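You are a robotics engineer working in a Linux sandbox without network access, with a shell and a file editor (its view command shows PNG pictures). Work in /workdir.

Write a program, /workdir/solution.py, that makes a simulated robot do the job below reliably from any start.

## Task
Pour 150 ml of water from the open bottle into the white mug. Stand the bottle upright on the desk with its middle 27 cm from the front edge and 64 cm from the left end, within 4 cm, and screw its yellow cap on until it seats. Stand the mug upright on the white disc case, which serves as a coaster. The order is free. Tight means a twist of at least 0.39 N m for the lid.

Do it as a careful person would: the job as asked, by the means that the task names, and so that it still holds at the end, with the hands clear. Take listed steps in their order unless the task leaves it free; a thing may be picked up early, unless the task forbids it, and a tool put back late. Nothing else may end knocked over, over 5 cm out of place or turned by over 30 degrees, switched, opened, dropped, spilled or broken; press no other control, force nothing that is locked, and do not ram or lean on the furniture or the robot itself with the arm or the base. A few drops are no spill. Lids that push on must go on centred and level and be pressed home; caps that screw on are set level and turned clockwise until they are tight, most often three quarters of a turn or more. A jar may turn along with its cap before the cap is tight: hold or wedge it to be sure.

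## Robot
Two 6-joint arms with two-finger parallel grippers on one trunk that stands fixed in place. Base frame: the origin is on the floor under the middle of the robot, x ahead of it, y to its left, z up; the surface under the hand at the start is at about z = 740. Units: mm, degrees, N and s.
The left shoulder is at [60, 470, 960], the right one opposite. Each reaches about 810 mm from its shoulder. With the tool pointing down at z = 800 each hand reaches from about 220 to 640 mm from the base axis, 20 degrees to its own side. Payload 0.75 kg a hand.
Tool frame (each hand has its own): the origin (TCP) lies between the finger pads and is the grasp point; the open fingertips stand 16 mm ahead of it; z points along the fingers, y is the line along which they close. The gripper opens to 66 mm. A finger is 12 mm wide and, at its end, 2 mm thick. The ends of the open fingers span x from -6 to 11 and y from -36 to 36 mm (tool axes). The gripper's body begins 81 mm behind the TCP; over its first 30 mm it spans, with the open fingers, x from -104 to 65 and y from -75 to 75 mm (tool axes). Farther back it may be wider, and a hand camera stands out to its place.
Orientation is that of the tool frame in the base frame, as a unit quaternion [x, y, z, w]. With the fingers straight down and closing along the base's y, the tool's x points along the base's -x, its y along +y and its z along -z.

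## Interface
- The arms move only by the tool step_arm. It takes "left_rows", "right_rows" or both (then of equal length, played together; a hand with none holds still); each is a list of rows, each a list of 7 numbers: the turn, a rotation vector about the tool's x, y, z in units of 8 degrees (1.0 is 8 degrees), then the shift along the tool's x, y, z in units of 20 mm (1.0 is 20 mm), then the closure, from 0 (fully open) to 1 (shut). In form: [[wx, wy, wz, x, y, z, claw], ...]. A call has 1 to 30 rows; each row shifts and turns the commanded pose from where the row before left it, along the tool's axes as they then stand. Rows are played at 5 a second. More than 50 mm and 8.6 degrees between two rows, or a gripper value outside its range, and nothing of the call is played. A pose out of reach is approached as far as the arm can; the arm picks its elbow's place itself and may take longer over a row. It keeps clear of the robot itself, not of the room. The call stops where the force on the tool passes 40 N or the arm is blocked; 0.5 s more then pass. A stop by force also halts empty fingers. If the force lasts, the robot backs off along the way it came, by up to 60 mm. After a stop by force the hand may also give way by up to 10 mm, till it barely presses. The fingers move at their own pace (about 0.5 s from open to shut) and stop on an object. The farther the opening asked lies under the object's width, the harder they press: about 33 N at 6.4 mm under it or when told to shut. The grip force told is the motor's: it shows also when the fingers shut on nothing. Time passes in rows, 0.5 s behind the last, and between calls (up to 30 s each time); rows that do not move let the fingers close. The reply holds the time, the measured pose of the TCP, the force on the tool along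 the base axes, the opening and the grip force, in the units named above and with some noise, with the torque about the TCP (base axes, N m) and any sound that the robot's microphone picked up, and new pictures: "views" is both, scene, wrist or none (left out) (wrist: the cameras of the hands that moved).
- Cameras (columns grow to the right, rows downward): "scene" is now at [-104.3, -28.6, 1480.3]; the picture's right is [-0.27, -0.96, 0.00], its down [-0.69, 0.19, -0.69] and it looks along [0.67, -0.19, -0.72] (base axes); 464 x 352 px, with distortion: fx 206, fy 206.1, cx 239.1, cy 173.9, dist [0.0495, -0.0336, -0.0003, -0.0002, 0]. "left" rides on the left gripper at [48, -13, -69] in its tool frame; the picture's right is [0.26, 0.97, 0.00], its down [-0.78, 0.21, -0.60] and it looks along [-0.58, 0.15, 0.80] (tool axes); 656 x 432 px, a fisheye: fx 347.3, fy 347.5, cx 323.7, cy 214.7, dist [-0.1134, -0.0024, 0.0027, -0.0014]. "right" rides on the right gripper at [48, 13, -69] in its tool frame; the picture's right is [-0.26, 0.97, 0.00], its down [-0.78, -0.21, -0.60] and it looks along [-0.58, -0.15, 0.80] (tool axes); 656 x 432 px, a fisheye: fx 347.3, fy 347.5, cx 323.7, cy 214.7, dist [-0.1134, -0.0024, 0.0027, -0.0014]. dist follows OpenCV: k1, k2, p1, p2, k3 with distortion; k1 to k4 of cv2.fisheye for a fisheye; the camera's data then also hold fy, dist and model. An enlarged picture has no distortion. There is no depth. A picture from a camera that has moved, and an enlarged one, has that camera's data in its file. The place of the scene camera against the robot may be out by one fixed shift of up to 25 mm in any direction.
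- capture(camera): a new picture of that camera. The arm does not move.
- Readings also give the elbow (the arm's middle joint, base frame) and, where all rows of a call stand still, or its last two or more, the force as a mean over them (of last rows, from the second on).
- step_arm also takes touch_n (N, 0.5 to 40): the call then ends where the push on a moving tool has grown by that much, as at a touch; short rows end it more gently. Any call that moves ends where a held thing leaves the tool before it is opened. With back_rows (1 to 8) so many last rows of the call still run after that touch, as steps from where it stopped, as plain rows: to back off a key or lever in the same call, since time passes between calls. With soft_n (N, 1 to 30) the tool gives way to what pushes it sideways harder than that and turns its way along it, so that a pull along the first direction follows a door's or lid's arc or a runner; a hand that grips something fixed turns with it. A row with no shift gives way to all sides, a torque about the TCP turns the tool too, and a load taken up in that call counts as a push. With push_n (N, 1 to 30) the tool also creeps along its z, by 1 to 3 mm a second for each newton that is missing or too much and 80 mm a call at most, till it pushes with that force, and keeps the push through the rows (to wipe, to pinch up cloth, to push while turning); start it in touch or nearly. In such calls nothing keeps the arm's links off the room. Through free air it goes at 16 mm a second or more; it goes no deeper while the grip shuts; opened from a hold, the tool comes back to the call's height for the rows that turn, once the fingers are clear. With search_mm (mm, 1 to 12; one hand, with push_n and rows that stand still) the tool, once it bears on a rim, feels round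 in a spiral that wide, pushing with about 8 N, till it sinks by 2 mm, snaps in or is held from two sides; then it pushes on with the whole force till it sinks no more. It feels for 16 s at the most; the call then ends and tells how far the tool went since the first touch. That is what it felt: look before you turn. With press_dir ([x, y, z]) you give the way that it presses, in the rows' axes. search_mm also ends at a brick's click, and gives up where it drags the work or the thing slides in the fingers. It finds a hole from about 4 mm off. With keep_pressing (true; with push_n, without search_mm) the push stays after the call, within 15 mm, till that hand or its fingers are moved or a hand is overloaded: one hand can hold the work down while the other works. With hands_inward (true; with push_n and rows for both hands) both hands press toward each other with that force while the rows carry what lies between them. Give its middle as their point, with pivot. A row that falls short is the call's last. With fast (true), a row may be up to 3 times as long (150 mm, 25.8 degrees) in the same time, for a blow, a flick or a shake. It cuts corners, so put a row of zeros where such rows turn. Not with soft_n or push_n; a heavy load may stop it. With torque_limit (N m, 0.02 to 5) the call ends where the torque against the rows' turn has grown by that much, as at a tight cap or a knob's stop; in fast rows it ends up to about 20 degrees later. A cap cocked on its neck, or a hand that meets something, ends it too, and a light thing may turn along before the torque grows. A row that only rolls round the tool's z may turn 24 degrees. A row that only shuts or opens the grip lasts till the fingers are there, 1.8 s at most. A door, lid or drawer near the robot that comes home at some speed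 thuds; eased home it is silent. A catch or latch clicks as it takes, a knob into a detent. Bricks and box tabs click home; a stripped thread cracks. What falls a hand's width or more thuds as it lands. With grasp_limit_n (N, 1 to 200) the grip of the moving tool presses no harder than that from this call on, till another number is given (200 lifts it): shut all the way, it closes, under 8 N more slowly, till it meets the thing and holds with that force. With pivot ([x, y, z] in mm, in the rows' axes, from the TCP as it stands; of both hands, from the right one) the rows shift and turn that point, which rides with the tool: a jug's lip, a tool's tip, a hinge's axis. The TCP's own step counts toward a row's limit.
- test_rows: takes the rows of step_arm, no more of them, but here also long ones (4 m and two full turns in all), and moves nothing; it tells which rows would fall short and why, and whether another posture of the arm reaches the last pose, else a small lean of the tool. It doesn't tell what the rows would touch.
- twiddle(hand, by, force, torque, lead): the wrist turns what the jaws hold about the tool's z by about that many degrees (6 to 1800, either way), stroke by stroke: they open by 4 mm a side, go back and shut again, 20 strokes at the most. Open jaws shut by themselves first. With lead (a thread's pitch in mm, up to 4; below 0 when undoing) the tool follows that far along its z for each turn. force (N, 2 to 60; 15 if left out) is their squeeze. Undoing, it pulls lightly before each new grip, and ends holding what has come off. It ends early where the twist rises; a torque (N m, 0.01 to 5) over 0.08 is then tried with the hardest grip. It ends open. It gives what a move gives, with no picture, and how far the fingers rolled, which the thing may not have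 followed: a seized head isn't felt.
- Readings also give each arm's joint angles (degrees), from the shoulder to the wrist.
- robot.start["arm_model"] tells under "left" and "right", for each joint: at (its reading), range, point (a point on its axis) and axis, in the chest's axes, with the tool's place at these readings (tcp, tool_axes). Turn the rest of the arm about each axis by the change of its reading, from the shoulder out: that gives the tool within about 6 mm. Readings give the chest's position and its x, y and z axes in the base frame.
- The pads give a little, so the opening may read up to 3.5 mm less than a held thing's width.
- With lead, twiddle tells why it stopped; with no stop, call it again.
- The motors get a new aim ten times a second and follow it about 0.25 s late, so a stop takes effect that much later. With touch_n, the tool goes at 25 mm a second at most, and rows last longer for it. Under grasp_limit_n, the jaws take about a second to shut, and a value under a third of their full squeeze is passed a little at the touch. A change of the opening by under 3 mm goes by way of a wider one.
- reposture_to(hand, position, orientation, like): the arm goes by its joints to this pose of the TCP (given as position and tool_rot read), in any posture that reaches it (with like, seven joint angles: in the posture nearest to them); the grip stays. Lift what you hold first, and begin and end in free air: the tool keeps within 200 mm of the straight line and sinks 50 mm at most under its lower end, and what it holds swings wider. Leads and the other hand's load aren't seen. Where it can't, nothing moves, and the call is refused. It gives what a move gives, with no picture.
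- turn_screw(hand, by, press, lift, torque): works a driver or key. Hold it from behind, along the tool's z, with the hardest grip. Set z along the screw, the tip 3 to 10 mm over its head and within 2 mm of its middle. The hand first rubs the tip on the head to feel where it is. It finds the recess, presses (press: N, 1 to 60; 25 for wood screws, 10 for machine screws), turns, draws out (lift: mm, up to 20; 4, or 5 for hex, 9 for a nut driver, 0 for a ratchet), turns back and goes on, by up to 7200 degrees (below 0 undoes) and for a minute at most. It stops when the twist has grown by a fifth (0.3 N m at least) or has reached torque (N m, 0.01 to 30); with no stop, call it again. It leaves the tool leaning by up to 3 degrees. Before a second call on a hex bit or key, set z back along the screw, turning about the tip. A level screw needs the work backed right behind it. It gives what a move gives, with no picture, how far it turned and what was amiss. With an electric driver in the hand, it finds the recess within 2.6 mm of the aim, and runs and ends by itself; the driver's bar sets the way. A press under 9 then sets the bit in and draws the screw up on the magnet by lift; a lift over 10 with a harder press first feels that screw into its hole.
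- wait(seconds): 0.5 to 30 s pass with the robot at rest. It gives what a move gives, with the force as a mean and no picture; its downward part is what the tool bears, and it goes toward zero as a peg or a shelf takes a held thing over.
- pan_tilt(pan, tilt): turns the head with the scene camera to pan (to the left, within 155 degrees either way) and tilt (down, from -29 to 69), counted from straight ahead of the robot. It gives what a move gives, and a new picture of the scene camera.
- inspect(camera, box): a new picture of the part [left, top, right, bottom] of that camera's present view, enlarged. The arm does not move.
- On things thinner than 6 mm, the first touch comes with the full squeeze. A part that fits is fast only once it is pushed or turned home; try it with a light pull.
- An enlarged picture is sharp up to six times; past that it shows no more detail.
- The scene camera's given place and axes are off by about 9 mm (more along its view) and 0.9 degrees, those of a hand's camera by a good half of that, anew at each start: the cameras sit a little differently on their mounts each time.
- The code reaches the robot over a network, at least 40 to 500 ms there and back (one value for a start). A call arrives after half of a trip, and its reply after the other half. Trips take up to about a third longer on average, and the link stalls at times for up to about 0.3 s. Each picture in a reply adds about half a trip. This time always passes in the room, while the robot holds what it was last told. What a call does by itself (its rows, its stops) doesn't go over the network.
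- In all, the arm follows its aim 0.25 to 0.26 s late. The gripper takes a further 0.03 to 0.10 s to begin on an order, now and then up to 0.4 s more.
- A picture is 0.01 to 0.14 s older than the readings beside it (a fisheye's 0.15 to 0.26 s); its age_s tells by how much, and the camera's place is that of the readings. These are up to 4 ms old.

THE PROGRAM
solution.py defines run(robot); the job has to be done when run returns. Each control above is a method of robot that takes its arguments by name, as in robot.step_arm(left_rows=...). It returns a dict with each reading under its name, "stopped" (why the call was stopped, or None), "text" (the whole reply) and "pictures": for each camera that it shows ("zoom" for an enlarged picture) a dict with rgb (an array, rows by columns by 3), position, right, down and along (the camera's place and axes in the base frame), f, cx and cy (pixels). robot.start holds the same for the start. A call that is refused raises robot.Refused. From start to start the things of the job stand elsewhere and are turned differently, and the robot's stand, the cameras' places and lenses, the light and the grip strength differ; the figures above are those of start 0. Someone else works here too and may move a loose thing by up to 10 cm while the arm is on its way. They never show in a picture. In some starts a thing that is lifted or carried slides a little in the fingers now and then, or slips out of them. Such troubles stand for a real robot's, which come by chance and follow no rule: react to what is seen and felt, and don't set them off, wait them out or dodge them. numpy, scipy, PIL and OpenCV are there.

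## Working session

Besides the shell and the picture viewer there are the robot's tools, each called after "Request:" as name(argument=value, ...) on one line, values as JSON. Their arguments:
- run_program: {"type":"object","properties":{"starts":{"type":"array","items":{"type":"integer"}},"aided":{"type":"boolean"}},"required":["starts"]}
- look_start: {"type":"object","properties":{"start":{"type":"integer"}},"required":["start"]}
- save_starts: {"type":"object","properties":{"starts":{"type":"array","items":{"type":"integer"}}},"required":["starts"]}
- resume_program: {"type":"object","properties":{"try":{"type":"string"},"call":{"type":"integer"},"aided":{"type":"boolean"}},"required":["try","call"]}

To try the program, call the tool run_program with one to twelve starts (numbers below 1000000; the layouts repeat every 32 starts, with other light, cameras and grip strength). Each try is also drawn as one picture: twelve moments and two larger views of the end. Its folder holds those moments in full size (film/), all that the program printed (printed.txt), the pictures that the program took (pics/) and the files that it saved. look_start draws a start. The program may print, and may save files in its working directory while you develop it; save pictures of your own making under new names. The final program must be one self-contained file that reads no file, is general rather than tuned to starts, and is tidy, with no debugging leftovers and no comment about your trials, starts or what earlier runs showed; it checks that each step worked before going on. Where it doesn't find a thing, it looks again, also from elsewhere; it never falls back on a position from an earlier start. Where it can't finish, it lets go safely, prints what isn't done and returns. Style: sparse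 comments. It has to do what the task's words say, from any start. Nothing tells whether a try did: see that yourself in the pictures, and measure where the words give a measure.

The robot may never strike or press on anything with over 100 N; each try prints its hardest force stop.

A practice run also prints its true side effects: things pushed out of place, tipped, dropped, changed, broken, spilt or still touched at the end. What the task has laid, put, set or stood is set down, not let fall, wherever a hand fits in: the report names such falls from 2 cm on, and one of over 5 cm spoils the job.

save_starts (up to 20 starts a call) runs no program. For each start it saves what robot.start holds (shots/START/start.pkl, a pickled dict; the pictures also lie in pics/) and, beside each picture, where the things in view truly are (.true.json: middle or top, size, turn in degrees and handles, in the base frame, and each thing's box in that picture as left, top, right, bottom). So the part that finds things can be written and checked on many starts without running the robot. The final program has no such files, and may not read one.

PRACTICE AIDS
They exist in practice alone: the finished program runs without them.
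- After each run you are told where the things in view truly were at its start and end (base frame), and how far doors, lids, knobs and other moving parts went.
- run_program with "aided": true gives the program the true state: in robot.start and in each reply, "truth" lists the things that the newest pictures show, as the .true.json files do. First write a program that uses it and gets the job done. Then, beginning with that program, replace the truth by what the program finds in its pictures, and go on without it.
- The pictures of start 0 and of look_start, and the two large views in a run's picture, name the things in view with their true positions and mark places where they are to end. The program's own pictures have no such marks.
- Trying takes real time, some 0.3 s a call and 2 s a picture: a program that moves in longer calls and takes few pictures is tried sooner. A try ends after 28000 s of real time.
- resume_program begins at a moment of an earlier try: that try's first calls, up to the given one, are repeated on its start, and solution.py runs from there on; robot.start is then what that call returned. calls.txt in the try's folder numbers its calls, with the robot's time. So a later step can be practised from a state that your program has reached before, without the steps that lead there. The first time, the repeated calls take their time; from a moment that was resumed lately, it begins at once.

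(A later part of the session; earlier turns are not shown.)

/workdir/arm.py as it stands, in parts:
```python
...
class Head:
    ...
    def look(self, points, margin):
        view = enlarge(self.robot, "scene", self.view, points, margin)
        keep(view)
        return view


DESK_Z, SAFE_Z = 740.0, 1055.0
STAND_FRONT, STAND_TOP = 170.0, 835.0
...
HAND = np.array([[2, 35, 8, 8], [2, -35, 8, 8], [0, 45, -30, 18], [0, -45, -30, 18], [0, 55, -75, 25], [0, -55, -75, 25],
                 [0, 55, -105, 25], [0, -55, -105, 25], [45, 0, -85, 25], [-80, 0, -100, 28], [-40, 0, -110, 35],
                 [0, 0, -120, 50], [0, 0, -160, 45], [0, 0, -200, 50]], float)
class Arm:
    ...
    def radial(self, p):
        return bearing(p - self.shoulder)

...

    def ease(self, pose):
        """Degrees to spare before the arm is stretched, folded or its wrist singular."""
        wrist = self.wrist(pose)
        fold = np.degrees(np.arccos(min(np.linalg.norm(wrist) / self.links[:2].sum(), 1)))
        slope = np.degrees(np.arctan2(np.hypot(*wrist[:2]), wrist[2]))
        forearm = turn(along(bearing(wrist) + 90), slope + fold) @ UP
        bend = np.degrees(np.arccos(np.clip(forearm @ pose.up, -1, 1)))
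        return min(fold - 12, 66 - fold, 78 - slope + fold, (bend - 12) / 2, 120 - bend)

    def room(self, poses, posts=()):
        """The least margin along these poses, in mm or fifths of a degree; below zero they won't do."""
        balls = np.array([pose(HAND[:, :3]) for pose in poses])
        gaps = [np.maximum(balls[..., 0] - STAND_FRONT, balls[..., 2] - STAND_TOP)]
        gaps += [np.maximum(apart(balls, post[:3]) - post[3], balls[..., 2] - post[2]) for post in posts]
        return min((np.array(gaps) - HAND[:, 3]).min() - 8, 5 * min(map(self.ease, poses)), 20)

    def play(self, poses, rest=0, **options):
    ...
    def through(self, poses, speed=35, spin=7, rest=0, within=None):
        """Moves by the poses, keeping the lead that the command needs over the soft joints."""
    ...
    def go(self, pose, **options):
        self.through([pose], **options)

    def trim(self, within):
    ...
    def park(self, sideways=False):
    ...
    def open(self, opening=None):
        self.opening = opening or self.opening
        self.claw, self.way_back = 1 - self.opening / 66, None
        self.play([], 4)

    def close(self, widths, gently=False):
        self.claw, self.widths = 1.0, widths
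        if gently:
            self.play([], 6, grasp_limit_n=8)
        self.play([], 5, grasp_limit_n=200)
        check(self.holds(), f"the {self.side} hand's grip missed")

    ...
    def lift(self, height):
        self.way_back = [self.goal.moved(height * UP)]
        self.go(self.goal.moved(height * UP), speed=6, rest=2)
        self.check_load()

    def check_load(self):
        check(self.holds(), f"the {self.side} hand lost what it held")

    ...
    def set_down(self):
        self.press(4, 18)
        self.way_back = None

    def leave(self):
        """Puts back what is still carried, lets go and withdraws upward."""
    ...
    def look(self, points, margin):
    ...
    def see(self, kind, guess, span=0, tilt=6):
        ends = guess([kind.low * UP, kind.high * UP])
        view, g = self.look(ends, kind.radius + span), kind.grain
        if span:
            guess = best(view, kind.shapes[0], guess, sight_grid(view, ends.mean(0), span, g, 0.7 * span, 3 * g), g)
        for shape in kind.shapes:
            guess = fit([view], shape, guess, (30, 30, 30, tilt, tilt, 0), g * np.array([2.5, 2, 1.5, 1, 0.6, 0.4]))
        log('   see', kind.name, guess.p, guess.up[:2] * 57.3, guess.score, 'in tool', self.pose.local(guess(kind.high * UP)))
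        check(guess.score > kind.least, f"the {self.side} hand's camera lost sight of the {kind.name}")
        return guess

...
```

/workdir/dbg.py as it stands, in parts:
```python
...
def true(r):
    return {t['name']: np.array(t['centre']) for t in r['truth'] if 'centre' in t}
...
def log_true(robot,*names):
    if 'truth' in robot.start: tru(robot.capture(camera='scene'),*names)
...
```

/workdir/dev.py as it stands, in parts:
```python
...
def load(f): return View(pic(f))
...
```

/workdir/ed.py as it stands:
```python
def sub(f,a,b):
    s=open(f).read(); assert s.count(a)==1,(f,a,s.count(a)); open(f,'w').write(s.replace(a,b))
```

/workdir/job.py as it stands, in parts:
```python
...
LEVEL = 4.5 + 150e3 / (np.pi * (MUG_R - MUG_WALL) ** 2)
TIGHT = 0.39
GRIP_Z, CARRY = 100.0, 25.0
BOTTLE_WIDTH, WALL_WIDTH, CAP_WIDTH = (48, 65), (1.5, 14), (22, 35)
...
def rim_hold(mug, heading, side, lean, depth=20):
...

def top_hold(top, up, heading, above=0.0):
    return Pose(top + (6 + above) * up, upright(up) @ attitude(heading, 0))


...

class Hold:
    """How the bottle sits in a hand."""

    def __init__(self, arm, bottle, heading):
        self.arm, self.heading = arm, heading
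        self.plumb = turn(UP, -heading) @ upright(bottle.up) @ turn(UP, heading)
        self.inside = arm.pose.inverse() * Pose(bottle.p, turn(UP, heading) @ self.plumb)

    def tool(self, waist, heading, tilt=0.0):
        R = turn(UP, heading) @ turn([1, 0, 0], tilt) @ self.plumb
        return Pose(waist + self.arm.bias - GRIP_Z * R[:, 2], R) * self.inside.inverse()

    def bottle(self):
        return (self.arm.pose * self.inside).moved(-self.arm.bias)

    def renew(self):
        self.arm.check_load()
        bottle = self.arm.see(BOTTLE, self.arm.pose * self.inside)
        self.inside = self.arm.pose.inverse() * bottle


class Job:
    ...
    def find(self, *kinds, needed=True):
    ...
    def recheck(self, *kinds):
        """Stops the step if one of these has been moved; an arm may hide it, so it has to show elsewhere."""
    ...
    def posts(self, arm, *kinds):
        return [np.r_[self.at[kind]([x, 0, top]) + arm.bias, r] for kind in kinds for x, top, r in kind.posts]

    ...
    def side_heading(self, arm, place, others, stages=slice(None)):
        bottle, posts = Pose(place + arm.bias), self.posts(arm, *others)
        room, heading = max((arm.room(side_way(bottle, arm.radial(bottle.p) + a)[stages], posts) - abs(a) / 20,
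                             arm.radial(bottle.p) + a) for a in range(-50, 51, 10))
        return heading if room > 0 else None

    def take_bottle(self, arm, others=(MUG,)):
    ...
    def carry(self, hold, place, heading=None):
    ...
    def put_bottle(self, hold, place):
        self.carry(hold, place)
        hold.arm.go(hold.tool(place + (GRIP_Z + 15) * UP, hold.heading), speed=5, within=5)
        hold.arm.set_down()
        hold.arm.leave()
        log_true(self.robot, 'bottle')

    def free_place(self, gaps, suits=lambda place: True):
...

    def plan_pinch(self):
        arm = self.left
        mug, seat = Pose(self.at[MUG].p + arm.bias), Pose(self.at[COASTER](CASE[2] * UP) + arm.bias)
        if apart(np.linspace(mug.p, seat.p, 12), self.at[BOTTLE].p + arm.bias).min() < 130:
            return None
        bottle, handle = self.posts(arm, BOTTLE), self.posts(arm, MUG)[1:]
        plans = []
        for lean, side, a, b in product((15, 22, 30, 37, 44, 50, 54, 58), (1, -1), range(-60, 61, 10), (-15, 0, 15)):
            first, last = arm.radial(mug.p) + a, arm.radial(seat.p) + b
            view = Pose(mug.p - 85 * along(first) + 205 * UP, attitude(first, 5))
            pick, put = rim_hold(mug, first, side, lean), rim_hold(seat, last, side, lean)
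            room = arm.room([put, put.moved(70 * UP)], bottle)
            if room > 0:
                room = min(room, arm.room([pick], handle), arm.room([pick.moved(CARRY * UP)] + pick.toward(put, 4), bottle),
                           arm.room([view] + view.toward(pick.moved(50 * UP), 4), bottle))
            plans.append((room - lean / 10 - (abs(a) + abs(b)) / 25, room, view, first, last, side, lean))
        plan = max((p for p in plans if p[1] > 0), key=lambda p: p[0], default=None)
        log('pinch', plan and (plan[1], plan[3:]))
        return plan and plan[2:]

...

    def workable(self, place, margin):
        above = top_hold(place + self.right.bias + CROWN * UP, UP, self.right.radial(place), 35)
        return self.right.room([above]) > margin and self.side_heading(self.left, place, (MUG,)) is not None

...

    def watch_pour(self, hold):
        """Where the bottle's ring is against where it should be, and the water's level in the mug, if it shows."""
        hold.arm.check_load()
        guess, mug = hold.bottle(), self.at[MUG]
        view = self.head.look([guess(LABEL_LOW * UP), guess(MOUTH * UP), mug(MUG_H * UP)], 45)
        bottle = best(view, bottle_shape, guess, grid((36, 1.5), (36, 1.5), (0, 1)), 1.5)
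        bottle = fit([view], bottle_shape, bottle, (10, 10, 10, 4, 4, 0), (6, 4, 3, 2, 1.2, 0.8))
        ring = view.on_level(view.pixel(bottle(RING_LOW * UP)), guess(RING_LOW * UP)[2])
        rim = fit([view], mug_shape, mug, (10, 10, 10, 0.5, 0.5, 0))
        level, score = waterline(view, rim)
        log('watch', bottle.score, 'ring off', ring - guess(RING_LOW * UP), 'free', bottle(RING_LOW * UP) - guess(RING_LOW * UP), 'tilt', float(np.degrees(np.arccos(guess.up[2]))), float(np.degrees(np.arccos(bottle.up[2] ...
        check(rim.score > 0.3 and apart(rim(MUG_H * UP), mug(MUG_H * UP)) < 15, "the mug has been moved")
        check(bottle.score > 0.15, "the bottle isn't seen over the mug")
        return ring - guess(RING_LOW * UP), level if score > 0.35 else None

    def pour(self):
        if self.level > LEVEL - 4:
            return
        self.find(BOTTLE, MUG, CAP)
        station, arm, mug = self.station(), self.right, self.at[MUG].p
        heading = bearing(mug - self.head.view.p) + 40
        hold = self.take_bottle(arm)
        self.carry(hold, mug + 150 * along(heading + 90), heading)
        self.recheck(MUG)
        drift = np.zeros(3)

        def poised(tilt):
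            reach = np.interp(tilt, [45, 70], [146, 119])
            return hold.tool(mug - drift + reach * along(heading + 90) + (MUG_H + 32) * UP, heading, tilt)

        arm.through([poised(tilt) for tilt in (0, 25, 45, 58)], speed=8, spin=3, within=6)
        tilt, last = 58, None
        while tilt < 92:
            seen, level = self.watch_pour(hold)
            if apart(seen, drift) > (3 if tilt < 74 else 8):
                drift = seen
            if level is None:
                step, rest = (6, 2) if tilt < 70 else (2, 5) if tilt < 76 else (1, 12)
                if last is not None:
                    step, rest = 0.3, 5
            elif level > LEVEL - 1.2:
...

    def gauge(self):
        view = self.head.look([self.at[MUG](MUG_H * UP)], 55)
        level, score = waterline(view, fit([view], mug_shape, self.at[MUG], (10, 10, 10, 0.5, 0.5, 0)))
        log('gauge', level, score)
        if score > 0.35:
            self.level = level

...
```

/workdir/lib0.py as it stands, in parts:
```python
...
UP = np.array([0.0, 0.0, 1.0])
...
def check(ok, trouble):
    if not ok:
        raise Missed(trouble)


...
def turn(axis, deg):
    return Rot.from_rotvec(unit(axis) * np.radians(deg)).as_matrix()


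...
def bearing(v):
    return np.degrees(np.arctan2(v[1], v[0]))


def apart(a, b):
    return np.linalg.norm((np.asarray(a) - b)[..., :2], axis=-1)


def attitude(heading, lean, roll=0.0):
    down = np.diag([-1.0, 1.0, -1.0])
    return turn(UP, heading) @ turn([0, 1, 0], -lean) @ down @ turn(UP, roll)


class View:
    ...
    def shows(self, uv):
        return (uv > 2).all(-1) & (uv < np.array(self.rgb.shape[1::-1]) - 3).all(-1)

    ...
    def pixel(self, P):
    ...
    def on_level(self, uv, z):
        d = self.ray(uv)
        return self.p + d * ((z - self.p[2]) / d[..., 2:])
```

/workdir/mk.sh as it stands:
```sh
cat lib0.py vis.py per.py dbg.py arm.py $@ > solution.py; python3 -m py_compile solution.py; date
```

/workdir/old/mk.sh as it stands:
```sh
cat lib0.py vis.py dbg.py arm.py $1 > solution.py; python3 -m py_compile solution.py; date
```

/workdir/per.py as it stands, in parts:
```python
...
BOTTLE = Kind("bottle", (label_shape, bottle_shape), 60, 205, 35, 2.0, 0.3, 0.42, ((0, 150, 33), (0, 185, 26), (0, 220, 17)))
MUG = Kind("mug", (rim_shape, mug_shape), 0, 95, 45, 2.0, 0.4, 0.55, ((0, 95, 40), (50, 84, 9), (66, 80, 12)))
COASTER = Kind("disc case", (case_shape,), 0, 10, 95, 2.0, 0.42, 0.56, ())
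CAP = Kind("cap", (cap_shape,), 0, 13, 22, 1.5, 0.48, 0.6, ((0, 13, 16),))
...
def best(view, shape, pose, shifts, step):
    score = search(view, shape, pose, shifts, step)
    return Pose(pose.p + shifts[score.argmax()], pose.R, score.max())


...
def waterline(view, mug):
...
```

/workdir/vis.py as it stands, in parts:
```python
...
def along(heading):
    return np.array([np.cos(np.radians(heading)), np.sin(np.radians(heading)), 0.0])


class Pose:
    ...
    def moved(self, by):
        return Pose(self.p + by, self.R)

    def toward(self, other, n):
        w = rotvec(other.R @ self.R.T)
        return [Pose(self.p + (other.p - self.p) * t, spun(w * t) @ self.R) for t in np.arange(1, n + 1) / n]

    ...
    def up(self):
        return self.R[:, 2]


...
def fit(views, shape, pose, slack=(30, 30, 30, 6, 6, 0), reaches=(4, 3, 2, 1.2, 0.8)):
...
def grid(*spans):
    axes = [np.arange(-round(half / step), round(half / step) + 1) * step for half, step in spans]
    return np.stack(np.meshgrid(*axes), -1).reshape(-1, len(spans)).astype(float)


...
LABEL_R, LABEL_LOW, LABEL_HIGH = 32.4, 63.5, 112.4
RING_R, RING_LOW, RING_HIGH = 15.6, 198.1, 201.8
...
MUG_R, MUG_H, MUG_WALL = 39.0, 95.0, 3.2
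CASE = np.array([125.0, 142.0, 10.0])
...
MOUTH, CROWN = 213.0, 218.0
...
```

```bash
cd /workdir && cat > p1.py <<'E'
from ed import sub
# --- arm: forearm in the room check, looser hand-camera threshold
sub('arm.py','''    def ease(self, pose):
        """Degrees to spare before the arm is stretched, folded or its wrist singular."""
        wrist = self.wrist(pose)
        fold = np.degrees(np.arccos(min(np.linalg.norm(wrist) / self.links[:2].sum(), 1)))
        slope = np.degrees(np.arctan2(np.hypot(*wrist[:2]), wrist[2]))
        forearm = turn(along(bearing(wrist) + 90), slope + fold) @ UP
        bend = np.degrees(np.arccos(np.clip(forearm @ pose.up, -1, 1)))
        return min(fold - 12, 66 - fold, 78 - slope + fold, (bend - 12) / 2, 120 - bend)

    def room(self, poses, posts=()):
        """The least margin along these poses, in mm or fifths of a degree; below zero they won't do."""
        balls = np.array([pose(HAND[:, :3]) for pose in poses])
        gaps = [np.maximum(balls[..., 0] - STAND_FRONT, balls[..., 2] - STAND_TOP)]
        gaps += [np.maximum(apart(balls, post[:3]) - post[3], balls[..., 2] - post[2]) for post in posts]
        return min((np.array(gaps) - HAND[:, 3]).min() - 8, 5 * min(map(self.ease, poses)), 20)
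''','''    def posture(self, pose):
        """Balls round the hand and forearm, and the degrees left before the arm is stretched, folded or singular."""
        wrist = self.wrist(pose)
        fold = np.degrees(np.arccos(min(np.linalg.norm(wrist) / self.links[:2].sum(), 1)))
        slope = np.degrees(np.arctan2(np.hypot(*wrist[:2]), wrist[2]))
        forearm = np.sin(np.radians(slope + fold)) * along(bearing(wrist)) + np.cos(np.radians(slope + fold)) * UP
        bend = np.degrees(np.arccos(np.clip(forearm @ pose.up, -1, 1)))
        balls = np.r_[np.c_[pose(HAND[:, :3]), HAND[:, 3]],
                      [[*(self.shoulder + wrist - back * forearm), 42] for back in (50, 100, 150, 200)]]
        return balls, min(fold - 12, 66 - fold, 78 - slope + fold, (bend - 12) / 2, 120 - bend)

    def room(self, poses, posts=()):
        """The least margin along these poses, in mm or fifths of a degree; below zero they won't do."""
        balls, ease = map(np.array, zip(*map(self.posture, poses)))
        gaps = [np.maximum(balls[..., 0] - STAND_FRONT, balls[..., 2] - STAND_TOP)]
        gaps += [np.maximum(apart(balls[..., :3], post[:3]) - post[3], balls[..., 2] - post[2]) for post in posts]
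        return min((np.array(gaps) - balls[..., 3]).min() - 8, 5 * ease.min(), 20)
''')
sub('arm.py','check(guess.score > kind.least, f"the {self.side} hand','check(guess.score > 0.6 * kind.least, f"the {self.side} hand')
s=open('job.py').read()
a=s.index('    def plan_pinch(self):'); b=s.index('    def workable(self')
s=s[:a]+'''    def pinches(self):
        """The ways to carry the mug to the case by its wall, leaving the bottle aside; the easiest first."""
        ways = []
        for arm, lean, side in product(self.arms, (15, 22, 30, 37, 44, 50, 55), (1, -1)):
            mug, seat = Pose(self.at[MUG].p + arm.bias), Pose(self.at[COASTER](CASE[2] * UP) + arm.bias)
            handle = self.posts(arm, MUG)[1:]
            picks = [(a, rim_hold(mug, arm.radial(mug.p) + a, side, lean)) for a in range(-60, 61, 10)]
            puts = [(b, rim_hold(seat, arm.radial(seat.p) + b, side, lean)) for b in (-15, 0, 15)]
            for (a, pick, pick_room), (b, put, put_room) in product(
                    [(a, pick, arm.room([pick], handle)) for a, pick in picks],
                    [(b, put, arm.room([put, put.moved(60 * UP)])) for b, put in puts]):
                if min(pick_room, put_room) > 0:
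                    ways.append(Pinch(arm, min(pick_room, put_room), lean / 10 + (abs(a) + abs(b)) / 25,
                                      arm.radial(mug.p) + a, arm.radial(seat.p) + b, side, lean, mug, pick, put))
        return sorted(ways, key=lambda way: way.cost - way.room)

    def pinch_room(self, way, bottle):
        if apart(np.linspace(self.at[MUG].p, self.at[COASTER].p, 12), bottle).min() < 130:
            return -1
        view = mug_view(way.mug, way.first)
        poses = [view, *view.toward(way.pick, 4), *way.pick.toward(way.put, 4)]
        return min(way.room, way.arm.room(poses, [np.r_[bottle + way.arm.bias + top * UP, r] for _, top, r in BOTTLE.posts]))

    def plan_pinch(self, suits=lambda way: True):
        ways = [way._replace(room=self.pinch_room(way, self.at[BOTTLE].p)) for way in filter(suits, self.pinches())]
        way = min((way for way in ways if way.room > 2), key=lambda way: way.cost - way.room, default=None)
        log('pinch', way and (way.arm.side, *np.round(way[1:7])))
        return way

    def mug_seated(self):
        return COASTER in self.at and apart(self.at[MUG].p, self.at[COASTER].p) < 22

    def clear_way(self):
        self.find(CAP, needed=False)
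        ways = self.pinches()[:40:8] if COASTER in self.at else None
        place = self.free_place({MUG: 175, COASTER: 175, CAP: 85},
                                lambda p: ways is None or any(self.pinch_room(way, p) > 12 for way in ways))
        self.put_bottle(self.take_bottle(self.right), place)
        self.find(COASTER, BOTTLE, MUG)

    def seat_mug(self):
        if not self.mug_seated():
            self.find(COASTER, needed=False)
        self.find(BOTTLE, MUG)
        if self.mug_seated():
            return
        way = COASTER in self.at and self.plan_pinch()
        if not way:
            self.clear_way()
            way = self.plan_pinch()
            check(way, "neither hand has a way to the mug")
        arm, first, view = way.arm, way.first, mug_view(way.mug, way.first)
        arm.park()
        arm.open(44)
        arm.go(Pose([*view.p[:2], SAFE_Z], view.R))
        self.recheck(BOTTLE)
        arm.go(view, speed=25, rest=5)
        mug = arm.see(MUG, way.mug, 45)
        arm.bias = mug.p - self.at[MUG].p
        way = self.plan_pinch(lambda other: other.arm is arm and abs(other.first - first) < 15)
        check(way, f"the {arm.side} hand has no way to the mug")
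        arm.go(rim_hold(mug, way.first, way.side, way.lean).moved(50 * UP), speed=15, spin=5, within=3)
        mug = arm.see(MUG, mug, 10)
        arm.go(rim_hold(mug, way.first, way.side, way.lean), speed=6, within=3)
        arm.close(WALL_WIDTH)
        log_true(self.robot, 'mug')
        pick, spin = arm.goal, turn(UP, way.last - way.first)
        put = Pose(mug.p + self.at[COASTER](CASE[2] * UP) - self.at[MUG].p + spin @ (pick.p - mug.p), spin @ pick.R)
        arm.lift(put.p[2] - pick.p[2] + 20)
        if arm.pose.p[2] < pick.p[2] + 20:
            arm.trim(4)
        log_true(self.robot, 'mug')
        arm.go(put.moved(20 * UP), speed=10, spin=3, within=4)
        arm.check_load()
        log_true(self.robot, 'mug')
        arm.set_down()
        arm.leave()
        log_true(self.robot, 'mug', 'disc case')
        self.find(MUG)
        self.recheck(COASTER)
        check(self.mug_seated(), "the mug isn't on the middle of the case")

'''+s[b:]
a=s.index('    def watch_pour(self'); b=s.index('    def gauge(self')
s=s[:a]+'''    def watch_pour(self, hold):
        """How far the bottle's ring and tilt are from what the arm reads, and the level in the mug, if it shows."""
        hold.arm.check_load()
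        guess, mug = hold.bottle(), self.at[MUG]
        view = self.head.look([guess(LABEL_LOW * UP), guess(MOUTH * UP), mug(MUG_H * UP)], 45)
        bottle = best(view, bottle_shape, guess, grid((36, 1.5), (36, 1.5), (0, 1)), 1.5)
        bottle = fit([view], bottle_shape, bottle, (10, 10, 10, 4, 4, 0), (6, 4, 3, 2, 1.2, 0.8))
        ring = view.on_level(view.pixel(bottle(RING_LOW * UP)), guess(RING_LOW * UP)[2])
        rim = fit([view], mug_shape, mug, (10, 10, 10, 0.5, 0.5, 0))
        level, score = waterline(view, rim)
        log('watch', bottle.score, 'ring off', ring - guess(RING_LOW * UP), 'tilt', float(np.degrees(np.arccos(guess.up[2]))), float(np.degrees(np.arccos(bottle.up[2]))), 'rim', rim.score, rim.p - mug.p, 'level', level, score); log_true(self.robot, 'bottle')
        check(rim.score > 0.3 and apart(rim(MUG_H * UP), mug(MUG_H * UP)) < 15, "the mug has been moved")
        check(bottle.score > 0.15, "the bottle isn't seen over the mug")
        skew = np.degrees(np.arccos(bottle.up[2]) - np.arccos(guess.up[2]))
        return ring - guess(RING_LOW * UP), skew, level if score > 0.35 else None

    def pour(self):
        if self.level > LEVEL - 4:
            return
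        self.find(BOTTLE, MUG, CAP)
        station, arm, mug = self.station(), self.right, self.at[MUG].p
        heading = bearing(mug - self.head.view.p) + 40
        hold = self.take_bottle(arm)
        self.carry(hold, mug + 150 * along(heading + 90), heading)
        self.recheck(MUG)
        drift = np.zeros(3)

        def poised(tilt):
            reach = np.interp(tilt, [45, 70], [146, 119])
            return hold.tool(mug - drift + reach * along(heading + 90) + (MUG_H + 32) * UP, heading, tilt)

        arm.through([poised(tilt) for tilt in (0, 25, 45, 58)], speed=8, spin=3, within=6)
        drift = self.watch_pour(hold)[0]
        arm.go(poised(REST_TILT), speed=4, spin=1.5, within=5)
        # The level shows only while nothing flows, so the water goes in by doses, each at a steeper tilt.
        tilt = None
        for _ in range(12):
            seen, skew, level = self.watch_pour(hold)
            self.level = level or self.level
            if self.level > LEVEL - 1.3 or level is None and tilt and tilt + skew > FIRST_TILT + 2:
                break
            if apart(seen, drift) > 4:
                drift = seen
                arm.go(poised(REST_TILT), speed=4, within=5)
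                continue
            tilt = FIRST_TILT - skew if tilt is None else tilt + ((LEVEL - level) / RISE if level else 1.2)
            arm.go(poised(77), spin=2)
            arm.go(poised(tilt), spin=0.5, rest=15)
            log('dose', tilt, float(np.degrees(np.arccos(hold.bottle().up[2])))); log_true(self.robot, 'bottle')
            arm.go(poised(REST_TILT), spin=3, rest=8)
        arm.through([poised(tilt) for tilt in (45, 25, 0)], speed=8, spin=3)
        hold.renew()
        self.put_bottle(hold, station)
        self.gauge()
        check(self.level > LEVEL - 4, "there is too little water in the mug")

'''+s[b:]
s=s.replace('''TIGHT = 0.39
''','''REST_TILT, FIRST_TILT, RISE = 70.0, 83.0, 5.5  # degrees, and mm of level for each further degree
TIGHT = 0.39
''')
s=s.replace('''def top_hold(top''','''def mug_view(mug, heading):
    return Pose(mug.p - 85 * along(heading) + 205 * UP, attitude(heading, 5))


def top_hold(top''')
s=s.replace('''class Hold:''','''Pinch = namedtuple("Pinch", "arm room cost first last side lean mug pick put")


class Hold:''')
open('job.py','w').write(s)
E
python3 p1.py && cat > t16.py <<'E'
import sys,time,pickle,json
exec(''.join(open(f).read() for f in ('lib0.py','vis.py','per.py','dbg.py','arm.py','job.py')))
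def log(*a): pass
class R: pass
err=np.array([*map(float,sys.argv[1:3]),0]) if len(sys.argv)>2 else np.zeros(3)
for s in range(32):
    r=R(); r.start=pickle.load(open(f'shots/{s}/start.pkl','rb'))
    T={}
    for c in ['scene','left','right']:
        for t in json.load(open(f'shots/{s}/pics/000_{c}.true.json'))['things']: T[t['name']]=t
    j=Job(r); C=np.array(T['sealed white disc case']['centre'])-5*UP; off=C-[540,0,740]
    for a in j.arms: a.bias=err
    m=T['mug']; z=lambda p: np.array([p[0],p[1],740.])
    j.at={COASTER:Pose(C),MUG:Pose(z(m['centre']-19*along(m['yaw'])),turn(UP,m['yaw'])),BOTTLE:Pose(z(T['water bottle']['centre'])),CAP:Pose(off+[310,-200,740])}
    j.goal=off+[390,-120,740]; t0=time.time()
    f=lambda p: p and (p.arm.side[0],round(p.room),round(p.first-p.arm.radial(p.mug.p)),round(p.last-p.arm.radial(C+err)),p.side,p.lean)
    h=lambda a,p,*k: (lambda x: x if x is None else round(x-a.radial(p+err)))(j.side_heading(a,p,(MUG,),*k))
    o=f'{s} {off[:2].astype(int)} '
    try:
        p=j.plan_pinch()
        if not p:
            ways=j.pinches()[:40:8]
            pl=j.free_place({MUG:175,COASTER:175,CAP:85},lambda q: any(j.pinch_room(w,q)>12 for w in ways)); o+=f'clear h {h(j.right,j.at[BOTTLE].p)} to {(pl-j.goal)[:2]} '; j.at[BOTTLE]=Pose(pl); p=j.plan_pinch()
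        o+=f'{f(p)} '
        if p: j.at[MUG]=Pose(C+10*UP,turn(UP,m['yaw']+p.last-p.first))
        st=j.station(); o+=f'h {h(j.right,j.at[BOTTLE].p)} st {(st-j.goal)[:2]} {h(j.right,st,slice(4,None))} {h(j.right,st)} {h(j.left,st)} {time.time()-t0:.1f}s'
    except Missed as e: o+=str(e)
    print(o)
E
python3 t16.py; python3 -c "
import pickle,numpy as np
m=pickle.load(open('/workdir/shots/0/start.pkl','rb'))['arm_model']['left']; P=np.array([m['point'][i] for i in (1,3,5)]+[m['tcp']]); print(np.linalg.norm(np.diff(P,axis=0),axis=1), m['range'])"
```

```text
0 [0 0] ('l', 15, 0, -15, -1, 30) h 40 st [ 0. 60.] 0 30 -10 0.5s
1 [ 50 -50] clear h 20 to [-90.  10.] ('r', 16, 30, 0, -1, 37) h 50 st [ 0. 60.] 0 30 0 0.8s
2 [0 0] ('l', 14, 0, -15, -1, 30) h 30 st [ 0. 60.] 0 30 -10 0.5s
3 [ 50 -50] ('r', 13, -30, 0, 1, 37) h 10 st [ 0. 60.] 0 30 0 0.3s
4 [0 0] clear h 30 to [0. 0.] ('l', 19, -20, -15, -1, 30) h 40 st [ 0. 60.] 0 30 -10 0.7s
5 [ 0 50] clear h 10 to [0. 0.] ('l', 19, 0, -15, -1, 22) h 30 st [-90.  80.] 20 20 -30 0.8s
6 [ 0 50] clear h 10 to [0. 0.] ('l', 17, 0, 0, 1, 22) h 30 st [-90.  80.] 20 20 -30 0.8s
7 [ 0 50] ('l', 16, 0, 0, -1, 22) h 20 st [-90.  80.] 20 20 -30 0.6s
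8 [0 0] ('l', 19, -20, -15, -1, 30) h 40 st [ 0. 60.] 0 30 -10 0.5s
9 [  0 -50] clear h 30 to [0. 0.] ('r', 17, -20, 0, 1, 22) h 40 st [ 0. 60.] 0 30 0 0.6s
10 [ 0 50] clear h 10 to [0. 0.] ('l', 19, 0, -15, -1, 22) h 30 st [-90.  80.] 20 20 -30 0.8s
11 [0 0] ('l', 19, -50, -15, -1, 30) h 30 st [ 0. 60.] 0 30 -10 0.5s
12 [0 0] clear h 20 to [0. 0.] ('l', 19, 20, 15, 1, 30) h 40 st [ 0. 60.] 0 30 -10 0.7s
13 [0 0] clear h 10 to [0. 0.] ('l', 15, 10, -15, -1, 30) h 40 st [ 0. 60.] 0 30 -10 0.6s
14 [  0 -50] clear h 30 to [0. 0.] ('r', 17, -10, 0, -1, 22) h 40 st [ 0. 60.] 0 30 -10 0.6s
15 [0 0] ('l', 14, 10, -15, -1, 30) h 30 st [ 0. 60.] 0 30 -10 0.4s
16 [0 0] ('l', 19, -10, 15, 1, 30) h 30 st [ 0. 60.] 0 30 -10 0.5s
17 [0 0] clear h 20 to [0. 0.] ('l', 19, 10, -15, -1, 30) h 40 st [ 0. 60.] 0 30 -10 0.7s
18 [0 0] ('l', 15, 10, -15, -1, 30) h 40 st [ 0. 60.] 0 30 -10 0.5s
19 [0 0] clear h 30 to [-70.  10.] ('l', 16, -30, -15, -1, 30) h 40 st [ 0. 60.] 0 30 -10 1.2s
20 [ 0 50] ('l', 17, -20, 0, -1, 22) h 20 st [-90.  80.] 20 20 -30 0.6s
21 [  0 -50] clear h 30 to [0. 0.] ('r', 17, -20, 0, 1, 22) h 40 st [ 0. 60.] 0 30 0 0.6s
22 [0 0] ('l', 16, 30, 15, 1, 30) h 30 st [ 0. 60.] 0 30 -10 0.6s
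23 [0 0] ('l', 17, -60, 0, 1, 37) h 20 st [ 0. 60.] 0 30 -10 0.4s
24 [0 0] clear h 20 to [0. 0.] ('l', 19, -10, 15, 1, 30) h 40 st [ 0. 60.] 0 30 -10 0.6s
25 [  0 -50] ('r', 18, -50, 0, 1, 30) h 30 st [ 0. 60.] 0 30 -10 0.5s
26 [  0 -50] ('r', 19, -20, 0, 1, 30) h 40 st [ 0. 60.] 0 30 -10 0.5s
27 [ 50 -50] there is no free place for the bottle
28 [  0 -50] clear h 30 to [0. 0.] ('r', 17, 0, 0, 1, 22) h 40 st [ 0. 60.] 0 30 0 0.6s
29 [ 0 50] ('l', 19, 0, 15, 1, 22) h 0 st [-90.  80.] 20 20 -30 0.7s
30 [0 0] clear h 20 to [0. 0.] ('l', 19, 10, -15, -1, 30) h 40 st [ 0. 60.] 0 30 -10 0.7s
31 [  0 -50] clear h 30 to [0. 0.] ('r', 18, 10, 0, 1, 22) h 40 st [ 0. 60.] 0 30 0 0.6s
[305.790026   300.06316002 199.71887743] [[-175.0, 175.0], [-104.0, 70.0], [0.0, 0.0], [2.0, 178.0], [-175.0, 175.0], [-105.0, 126.0], [-175.0, 175.0]]
```

```bash
cd /workdir && cat > t18.py <<'E'
exec(open('t16.py').read().split('for s in range(32)')[0])
s=27
exec('\n'.join(l[4:] for l in open('t16.py').read().split('for s in range(32):\n')[1].split('    try:')[0].split('\n')))
print({k.name:v.p for k,v in j.at.items()}, m['yaw'], j.goal)
ways=j.pinches(); print(len(ways))
for w in ways[:64:4]: print(f(w), round(w.cost,1), [round(j.pinch_room(w,j.goal+[dx,dy,0])) for dx,dy in ((0,0),(-40,0),(-80,0),(-100,20),(-120,40),(-140,60),(40,-20))])
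E
python3 t18.py
```

```text
{'disc case': array([590., -50., 740.]), 'mug': array([475.,  56., 740.]), 'bottle': array([461., -87., 740.]), 'cap': array([ 360., -250.,  740.])} -90.0 [ 440. -170.  740.]
134
('r', 14, 0, 0, -1, 37) 3.7 [-10, -10, -10, -10, -10, -10, -16]
('r', 11, 0, -15, -1, 30) 3.6 [-10, -10, -10, -10, -10, -10, -10]
('r', 10, -10, 0, -1, 37) 4.1 [-15, -15, -15, -15, -15, -15, -16]
('r', 9, 0, 15, 1, 30) 3.6 [-10, -10, -10, -10, -10, -10, -10]
('r', 9, 20, 15, 1, 30) 4.4 [-36, -36, -36, -36, -36, -36, -36]
('r', 9, 30, 15, 1, 30) 4.8 [-60, -60, -60, -60, -60, -60, -60]
('r', 7, -10, 0, -1, 44) 4.8 [-19, -15, -15, -15, -15, -15, -32]
('r', 6, 0, 15, 1, 37) 4.3 [-10, -10, -10, -10, -10, -10, -10]
('r', 6, 20, 0, 1, 37) 4.5 [-36, -36, -36, -36, -36, -36, -36]
('r', 6, -10, 15, 1, 37) 4.7 [-15, -15, -15, -15, -15, -15, -15]
('r', 6, -30, 0, -1, 37) 4.9 [-60, -60, -60, -60, -60, -60, -60]
('r', 6, 20, 15, 1, 37) 5.1 [-36, -36, -36, -36, -36, -36, -36]
('r', 7, 50, 15, 1, 37) 6.3 [-60, -60, -60, -60, -60, -60, -60]
('r', 6, 30, 15, 1, 37) 5.5 [-60, -60, -60, -60, -60, -60, -60]
('r', 6, 40, -15, 1, 37) 5.9 [-60, -60, -60, -60, -60, -60, -60]
('r', 5, 0, 0, -1, 44) 4.4 [-18, -11, -10, -10, -10, -10, -32]
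```

```bash
cd /workdir && cat > p2.py <<'E'
from ed import sub
sub('job.py','''def mug_view(mug, heading):
    return Pose(mug.p - 85 * along(heading) + 205 * UP, attitude(heading, 5))


''','')
sub('job.py','''            handle = self.posts(arm, MUG)[1:]
            picks = [(a, rim_hold(mug, arm.radial(mug.p) + a, side, lean)) for a in range(-60, 61, 10)]
            puts = [(b, rim_hold(seat, arm.radial(seat.p) + b, side, lean)) for b in (-15, 0, 15)]
            for (a, pick, pick_room), (b, put, put_room) in product(
                    [(a, pick, arm.room([pick], handle)) for a, pick in picks],
                    [(b, put, arm.room([put, put.moved(60 * UP)])) for b, put in puts]):
                if min(pick_room, put_room) > 0:
                    ways.append(Pinch(arm, min(pick_room, put_room), lean / 10 + (abs(a) + abs(b)) / 25,
                                      arm.radial(mug.p) + a, arm.radial(seat.p) + b, side, lean, mug, pick, put))
''','''            for a, b in product(range(-60, 61, 10), (-15, 0, 15)):
                first, last = arm.radial(mug.p) + a, arm.radial(seat.p) + b
                view = Pose(mug.p - 90 * along(first) + 200 * UP, attitude(first, 0.6 * lean - 8))
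                pick, put = rim_hold(mug, first, side, lean), rim_hold(seat, last, side, lean)
                room = arm.room([view, pick, put, put.moved(60 * UP)])
                if room > 0:
                    room = min(room, arm.room([pick], self.posts(arm, MUG)[1:]))
                    ways.append(Pinch(arm, room, lean / 10 + (abs(a) + abs(b)) / 25, first, last, side, lean,
                                      [view, *view.toward(pick, 4), *pick.toward(put, 4)]))
''')
sub('job.py','''        view = mug_view(way.mug, way.first)
        poses = [view, *view.toward(way.pick, 4), *way.pick.toward(way.put, 4)]
        return min(way.room, way.arm.room(poses, [np.r_[bottle + way.arm.bias + top * UP, r] for _, top, r in BOTTLE.posts]))
''','''        posts = [np.r_[bottle + way.arm.bias + top * UP, r] for _, top, r in BOTTLE.posts]
        return min(way.room, way.arm.room(way.poses, posts))
''')
sub('job.py','side lean mug pick put")','side lean poses")')
sub('job.py','way.arm, way.first, mug_view(way.mug, way.first)','way.arm, way.first, way.poses[0]')
sub('job.py','arm.see(MUG, way.mug, 45)','arm.see(MUG, Pose(self.at[MUG].p + arm.bias), 45)')
sub('job.py','any(self.pinch_room(way, p) > 12 for way in ways))','any(self.pinch_room(way, p) > 0.7 * way.room for way in ways))')
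sub('t16.py','p.arm.radial(p.mug.p)','p.arm.radial(j.at[MUG].p+err)')
sub('t16.py','j.pinch_room(w,q)>12','j.pinch_room(w,q)>0.7*w.room')
E
python3 p2.py && python3 t16.py | awk '{print}' | cut -c1-90 | grep -v "^[0-9]* \[0 0\] ('l'" ; echo; python3 t16.py 35 0 | grep -v "('[lr]', 1[0-9]" | cut -c1-100; echo;  python3 t16.py 0 35 | grep -v "('[lr]', 1[0-9]" | cut -c1-100; echo;  python3 t16.py 0 -35 | grep -v "('[lr]', 1[0-9]" | cut -c1-100; echo;  python3 t16.py -35 0 | grep -v "('[lr]', 1[0-9]" | cut -c1-100
```

```text
1 [ 50 -50] clear h 20 to [-90.  10.] ('r', 16, 30, 0, -1, 37) h 50 st [ 0. 60.] 0 30 0 2.
3 [ 50 -50] ('r', 13, -30, 0, 1, 37) h 10 st [ 0. 60.] 0 30 0 0.8s
4 [0 0] clear h 30 to [0. 0.] ('l', 19, -20, -15, -1, 30) h 40 st [ 0. 60.] 0 30 -10 2.5s
5 [ 0 50] clear h 10 to [0. 0.] ('l', 19, 0, -15, -1, 22) h 30 st [-90.  80.] 20 20 -30 2.
6 [ 0 50] clear h 10 to [0. 0.] ('l', 17, 0, 0, 1, 22) h 30 st [-90.  80.] 20 20 -30 2.5s
7 [ 0 50] ('l', 16, 0, 0, -1, 22) h 20 st [-90.  80.] 20 20 -30 1.2s
9 [  0 -50] clear h 30 to [0. 0.] ('r', 17, -20, 0, 1, 22) h 40 st [ 0. 60.] 0 30 0 2.3s
10 [ 0 50] clear h 10 to [0. 0.] ('l', 19, 0, -15, -1, 22) h 30 st [-90.  80.] 20 20 -30 2
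12 [0 0] clear h 20 to [0. 0.] ('l', 19, 20, 15, 1, 30) h 40 st [ 0. 60.] 0 30 -10 2.4s
13 [0 0] clear h 10 to [0. 0.] ('l', 15, 10, -15, -1, 30) h 40 st [ 0. 60.] 0 30 -10 2.5s
14 [  0 -50] clear h 30 to [0. 0.] ('r', 17, -10, 0, -1, 22) h 40 st [ 0. 60.] 0 30 -10 2.
17 [0 0] clear h 20 to [0. 0.] ('l', 19, 10, -15, -1, 30) h 40 st [ 0. 60.] 0 30 -10 2.3s
19 [0 0] clear h 30 to [0. 0.] ('l', 16, -30, -15, -1, 30) h 40 st [ 0. 60.] 0 30 -10 2.3s
20 [ 0 50] ('l', 17, -20, 0, -1, 22) h 20 st [-90.  80.] 20 20 -30 1.1s
21 [  0 -50] clear h 30 to [0. 0.] ('r', 17, -20, 0, 1, 22) h 40 st [ 0. 60.] 0 30 0 2.3s
24 [0 0] clear h 20 to [0. 0.] ('l', 19, -10, 15, 1, 30) h 40 st [ 0. 60.] 0 30 -10 2.2s
25 [  0 -50] ('r', 18, -50, 0, 1, 30) h 30 st [ 0. 60.] 0 30 -10 1.0s
26 [  0 -50] ('r', 19, -20, 0, 1, 30) h 40 st [ 0. 60.] 0 30 -10 1.1s
27 [ 50 -50] clear h 20 to [0. 0.] ('r', 11, -10, -15, -1, 30) h 40 st [ 0. 60.] 0 30 0 1.
28 [  0 -50] clear h 30 to [0. 0.] ('r', 17, 0, 0, 1, 22) h 40 st [ 0. 60.] 0 30 0 2.5s
29 [ 0 50] ('l', 19, 0, 15, 1, 22) h 0 st [-90.  80.] 20 20 -30 1.2s
30 [0 0] clear h 20 to [0. 0.] ('l', 19, 10, -15, -1, 30) h 40 st [ 0. 60.] 0 30 -10 2.4s
31 [  0 -50] clear h 30 to [0. 0.] ('r', 18, 10, 0, 1, 22) h 40 st [ 0. 60.] 0 30 0 2.5s

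1 [ 50 -50] clear h 20 to [ 40. -20.] ('r', 6, 0, 0, 1, 44) h 20 st [-40.  80.] 0 20 0 2.0s
3 [ 50 -50] ('r', 7, -10, 0, 1, 44) h 0 st [-40.  80.] 0 20 0 0.7s
27 [ 50 -50] clear h 0 to [-90.  90.] ('r', 5, 20, 0, -1, 44) h 30 st [-40.  80.] 0 20 0 2.7s

3 [ 50 -50] ('r', 7, -20, 0, 1, 44) h 0 st [-40.  80.] 0 20 -10 0.8s
5 [ 0 50] clear h 10 to [0. 0.] ('l', 20, 0, -15, -1, 15) h 20 st [-150.   70.] 50 50 -50 2.8s
6 [ 0 50] clear h 10 to [0. 0.] ('l', 20, 0, 15, 1, 15) h 20 st [-150.   70.] 50 50 -50 2.8s
7 [ 0 50] ('l', 20, 0, -15, -1, 15) h 10 st [-150.   70.] 50 50 -50 1.5s
10 [ 0 50] clear h 10 to [0. 0.] ('l', 20, 0, -15, -1, 15) h 20 st [-150.   70.] 50 50 -50 2.8s
20 [ 0 50] ('l', 20, -30, -15, -1, 15) h 10 st [-150.   70.] 50 50 -50 1.6s

9 [  0 -50] clear h 40 to [0. 0.] ('r', 20, -10, 15, 1, 15) h 50 st [ 0. 60.] 10 40 0 2.3s
14 [  0 -50] clear h 30 to [0. 0.] ('r', 20, -10, -15, -1, 15) h 50 st [ 0. 60.] 10 40 0 2.2s
25 [  0 -50] ('r', 20, 50, -15, -1, 15) h 40 st [ 0. 60.] 10 40 0 1.0s
31 [  0 -50] clear h 40 to [0. 0.] ('r', 20, 10, 15, 1, 15) h 50 st [ 0. 60.] 10 40 0 2.5s

20 [ 0 50] ('l', 20, -20, -15, -1, 15) h 30 st [-60.  80.] 20 30 -30 1.2s
21 [  0 -50] clear h 40 to [0. 0.] ('r', 20, -20, 15, 1, 15) h 50 st [ 0. 60.] 10 40 -10 2.7s
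25 [  0 -50] ('r', 20, 50, -15, -1, 15) h 40 st [ 0. 60.] 10 40 -10 1.2s
28 [  0 -50] clear h 40 to [0. 0.] ('r', 20, 0, 15, 1, 15) h 50 st [ 0. 60.] 10 40 -10 2.6s
31 [  0 -50] clear h 40 to [0. 0.] ('r', 20, 10, 15, 1, 15) h 50 st [ 0. 60.] 10 40 -10 2.6s
```

```bash
cd /workdir
sh mk.sh job.py && grep -n "def pinches" -A22 job.py && grep -n TAPE dbg.py
```

```text
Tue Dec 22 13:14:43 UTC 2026
252:    def pinches(self):
253-        """The ways to carry the mug to the case by its wall, leaving the bottle aside; the easiest first."""
254-        ways = []
255-        for arm, lean, side in product(self.arms, (15, 22, 30, 37, 44, 50, 55), (1, -1)):
256-            mug, seat = Pose(self.at[MUG].p + arm.bias), Pose(self.at[COASTER](CASE[2] * UP) + arm.bias)
257-            for a, b in product(range(-60, 61, 10), (-15, 0, 15)):
258-                first, last = arm.radial(mug.p) + a, arm.radial(seat.p) + b
259-                view = Pose(mug.p - 90 * along(first) + 200 * UP, attitude(first, 0.6 * lean - 8))
260-                pick, put = rim_hold(mug, first, side, lean), rim_hold(seat, last, side, lean)
261-                room = arm.room([view, pick, put, put.moved(60 * UP)])
262-                if room > 0:
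263-                    room = min(room, arm.room([pick], self.posts(arm, MUG)[1:]))
264-                    ways.append(Pinch(arm, room, lean / 10 + (abs(a) + abs(b)) / 25, first, last, side, lean,
265-                                      [view, *view.toward(pick, 4), *pick.toward(put, 4)]))
266-        return sorted(ways, key=lambda way: way.cost - way.room)
267-
268-    def pinch_room(self, way, bottle):
269-        if apart(np.linspace(self.at[MUG].p, self.at[COASTER].p, 12), bottle).min() < 130:
270-            return -1
271-        posts = [np.r_[bottle + way.arm.bias + top * UP, r] for _, top, r in BOTTLE.posts]
272-        return min(way.room, way.arm.room(way.poses, posts))
273-
274-    def plan_pinch(self, suits=lambda way: True):
48:TAPE=()
```

Request:
run_program(starts=[1,2], aided=true)

```text
start 1: the program ran to its end; ended at 696 s after 490 calls; force stops 0; side effects: none; picture: runs/018_start1/film.png
truly, at the start (base frame, mm): water bottle middle [455.0, -94.0, 846.0], turned -3.0 degrees; mug middle [452.0, 26.0, 787.0], turned 88.0 degrees; left desk end top [515.0, -155.0, 740.0], turned -90.0 degrees; sealed white disc case middle [590.0, -50.0, 745.0], turned -90.0 degrees; lid middle [360.0, -250.0, 746.0], turned -90.0 degrees; sponge middle [638.0, -260.0, 756.0]
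truly, at the end (base frame, mm): water bottle middle [446.0, -102.0, 846.0], turned -78.0 degrees; mug middle [608.0, -29.0, 798.0], turned 73.0 degrees; left desk end top [515.0, -155.0, 740.0], turned -90.0 degrees; sealed white disc case middle [592.0, -50.0, 745.0], turned -90.0 degrees; microfibre cloth middle [651.0, 279.0, 743.0], its own corners [[474.0, 437.0, 743.0], [495.0, 114.0, 744.0], [817.0, 128.0, 743.0], [797.0, 450.0, 745.0]], 100% lying open; keyboard middle [515.0, -500.0, 753.0], turned -88.0 degrees
close_bottle: the cap doesn't get tight
withdrawing the right hand: the right arm stopped: right hand out of reach, approached as far as the arm can
close_bottle: the right hand has no way to the cap
Not done: screwing the cap on; standing the bottle in its place

start 2: the program ran to its end; ended at 531 s after 265 calls; force stops 1, the hardest at 40 N; side effects: none; picture: runs/018_start2/film.png
truly, at the start (base frame, mm): water bottle middle [468.0, -143.0, 846.0], turned 125.0 degrees; mug middle [366.0, 63.0, 787.0], turned 162.0 degrees; left desk end top [465.0, -105.0, 740.0], turned -90.0 degrees; sealed white disc case middle [540.0, 0.0, 745.0], turned -90.0 degrees; lid middle [310.0, -200.0, 746.0], turned -90.0 degrees
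truly, at the end (base frame, mm): water bottle middle [354.0, -43.0, 846.0], turned 130.0 degrees; mug middle [533.0, 3.0, 798.0], turned 162.0 degrees; left desk end top [465.0, -105.0, 740.0], turned -90.0 degrees; sealed white disc case middle [542.0, -1.0, 745.0], turned -90.0 degrees; microfibre cloth middle [601.0, 329.0, 743.0], its own corners [[424.0, 487.0, 743.0], [445.0, 164.0, 744.0], [767.0, 178.0, 743.0], [747.0, 500.0, 745.0]], 100% lying open; keyboard middle [465.0, -450.0, 753.0], turned -88.0 degrees; lid middle [311.0, -198.0, 746.0], turned -88.0 degrees
truly, parts that move: monitor turns from 0 (shut) to -8 (open) degrees: 0 at the start, 0 to 0 on the way, 0 at the end
close_bottle: the right arm stopped: stopped in row 3 (right hand): the force on the tool passed its limit at 40 N (the readings are from after the stop); the commanded pose is now the measured one
close_bottle: the right arm stopped: stopped in row 5 (right hand): it sank and bears again, or is held from two sides; the commanded pose is now the measured one
Not done: screwing the cap on; standing the bottle in its place
```

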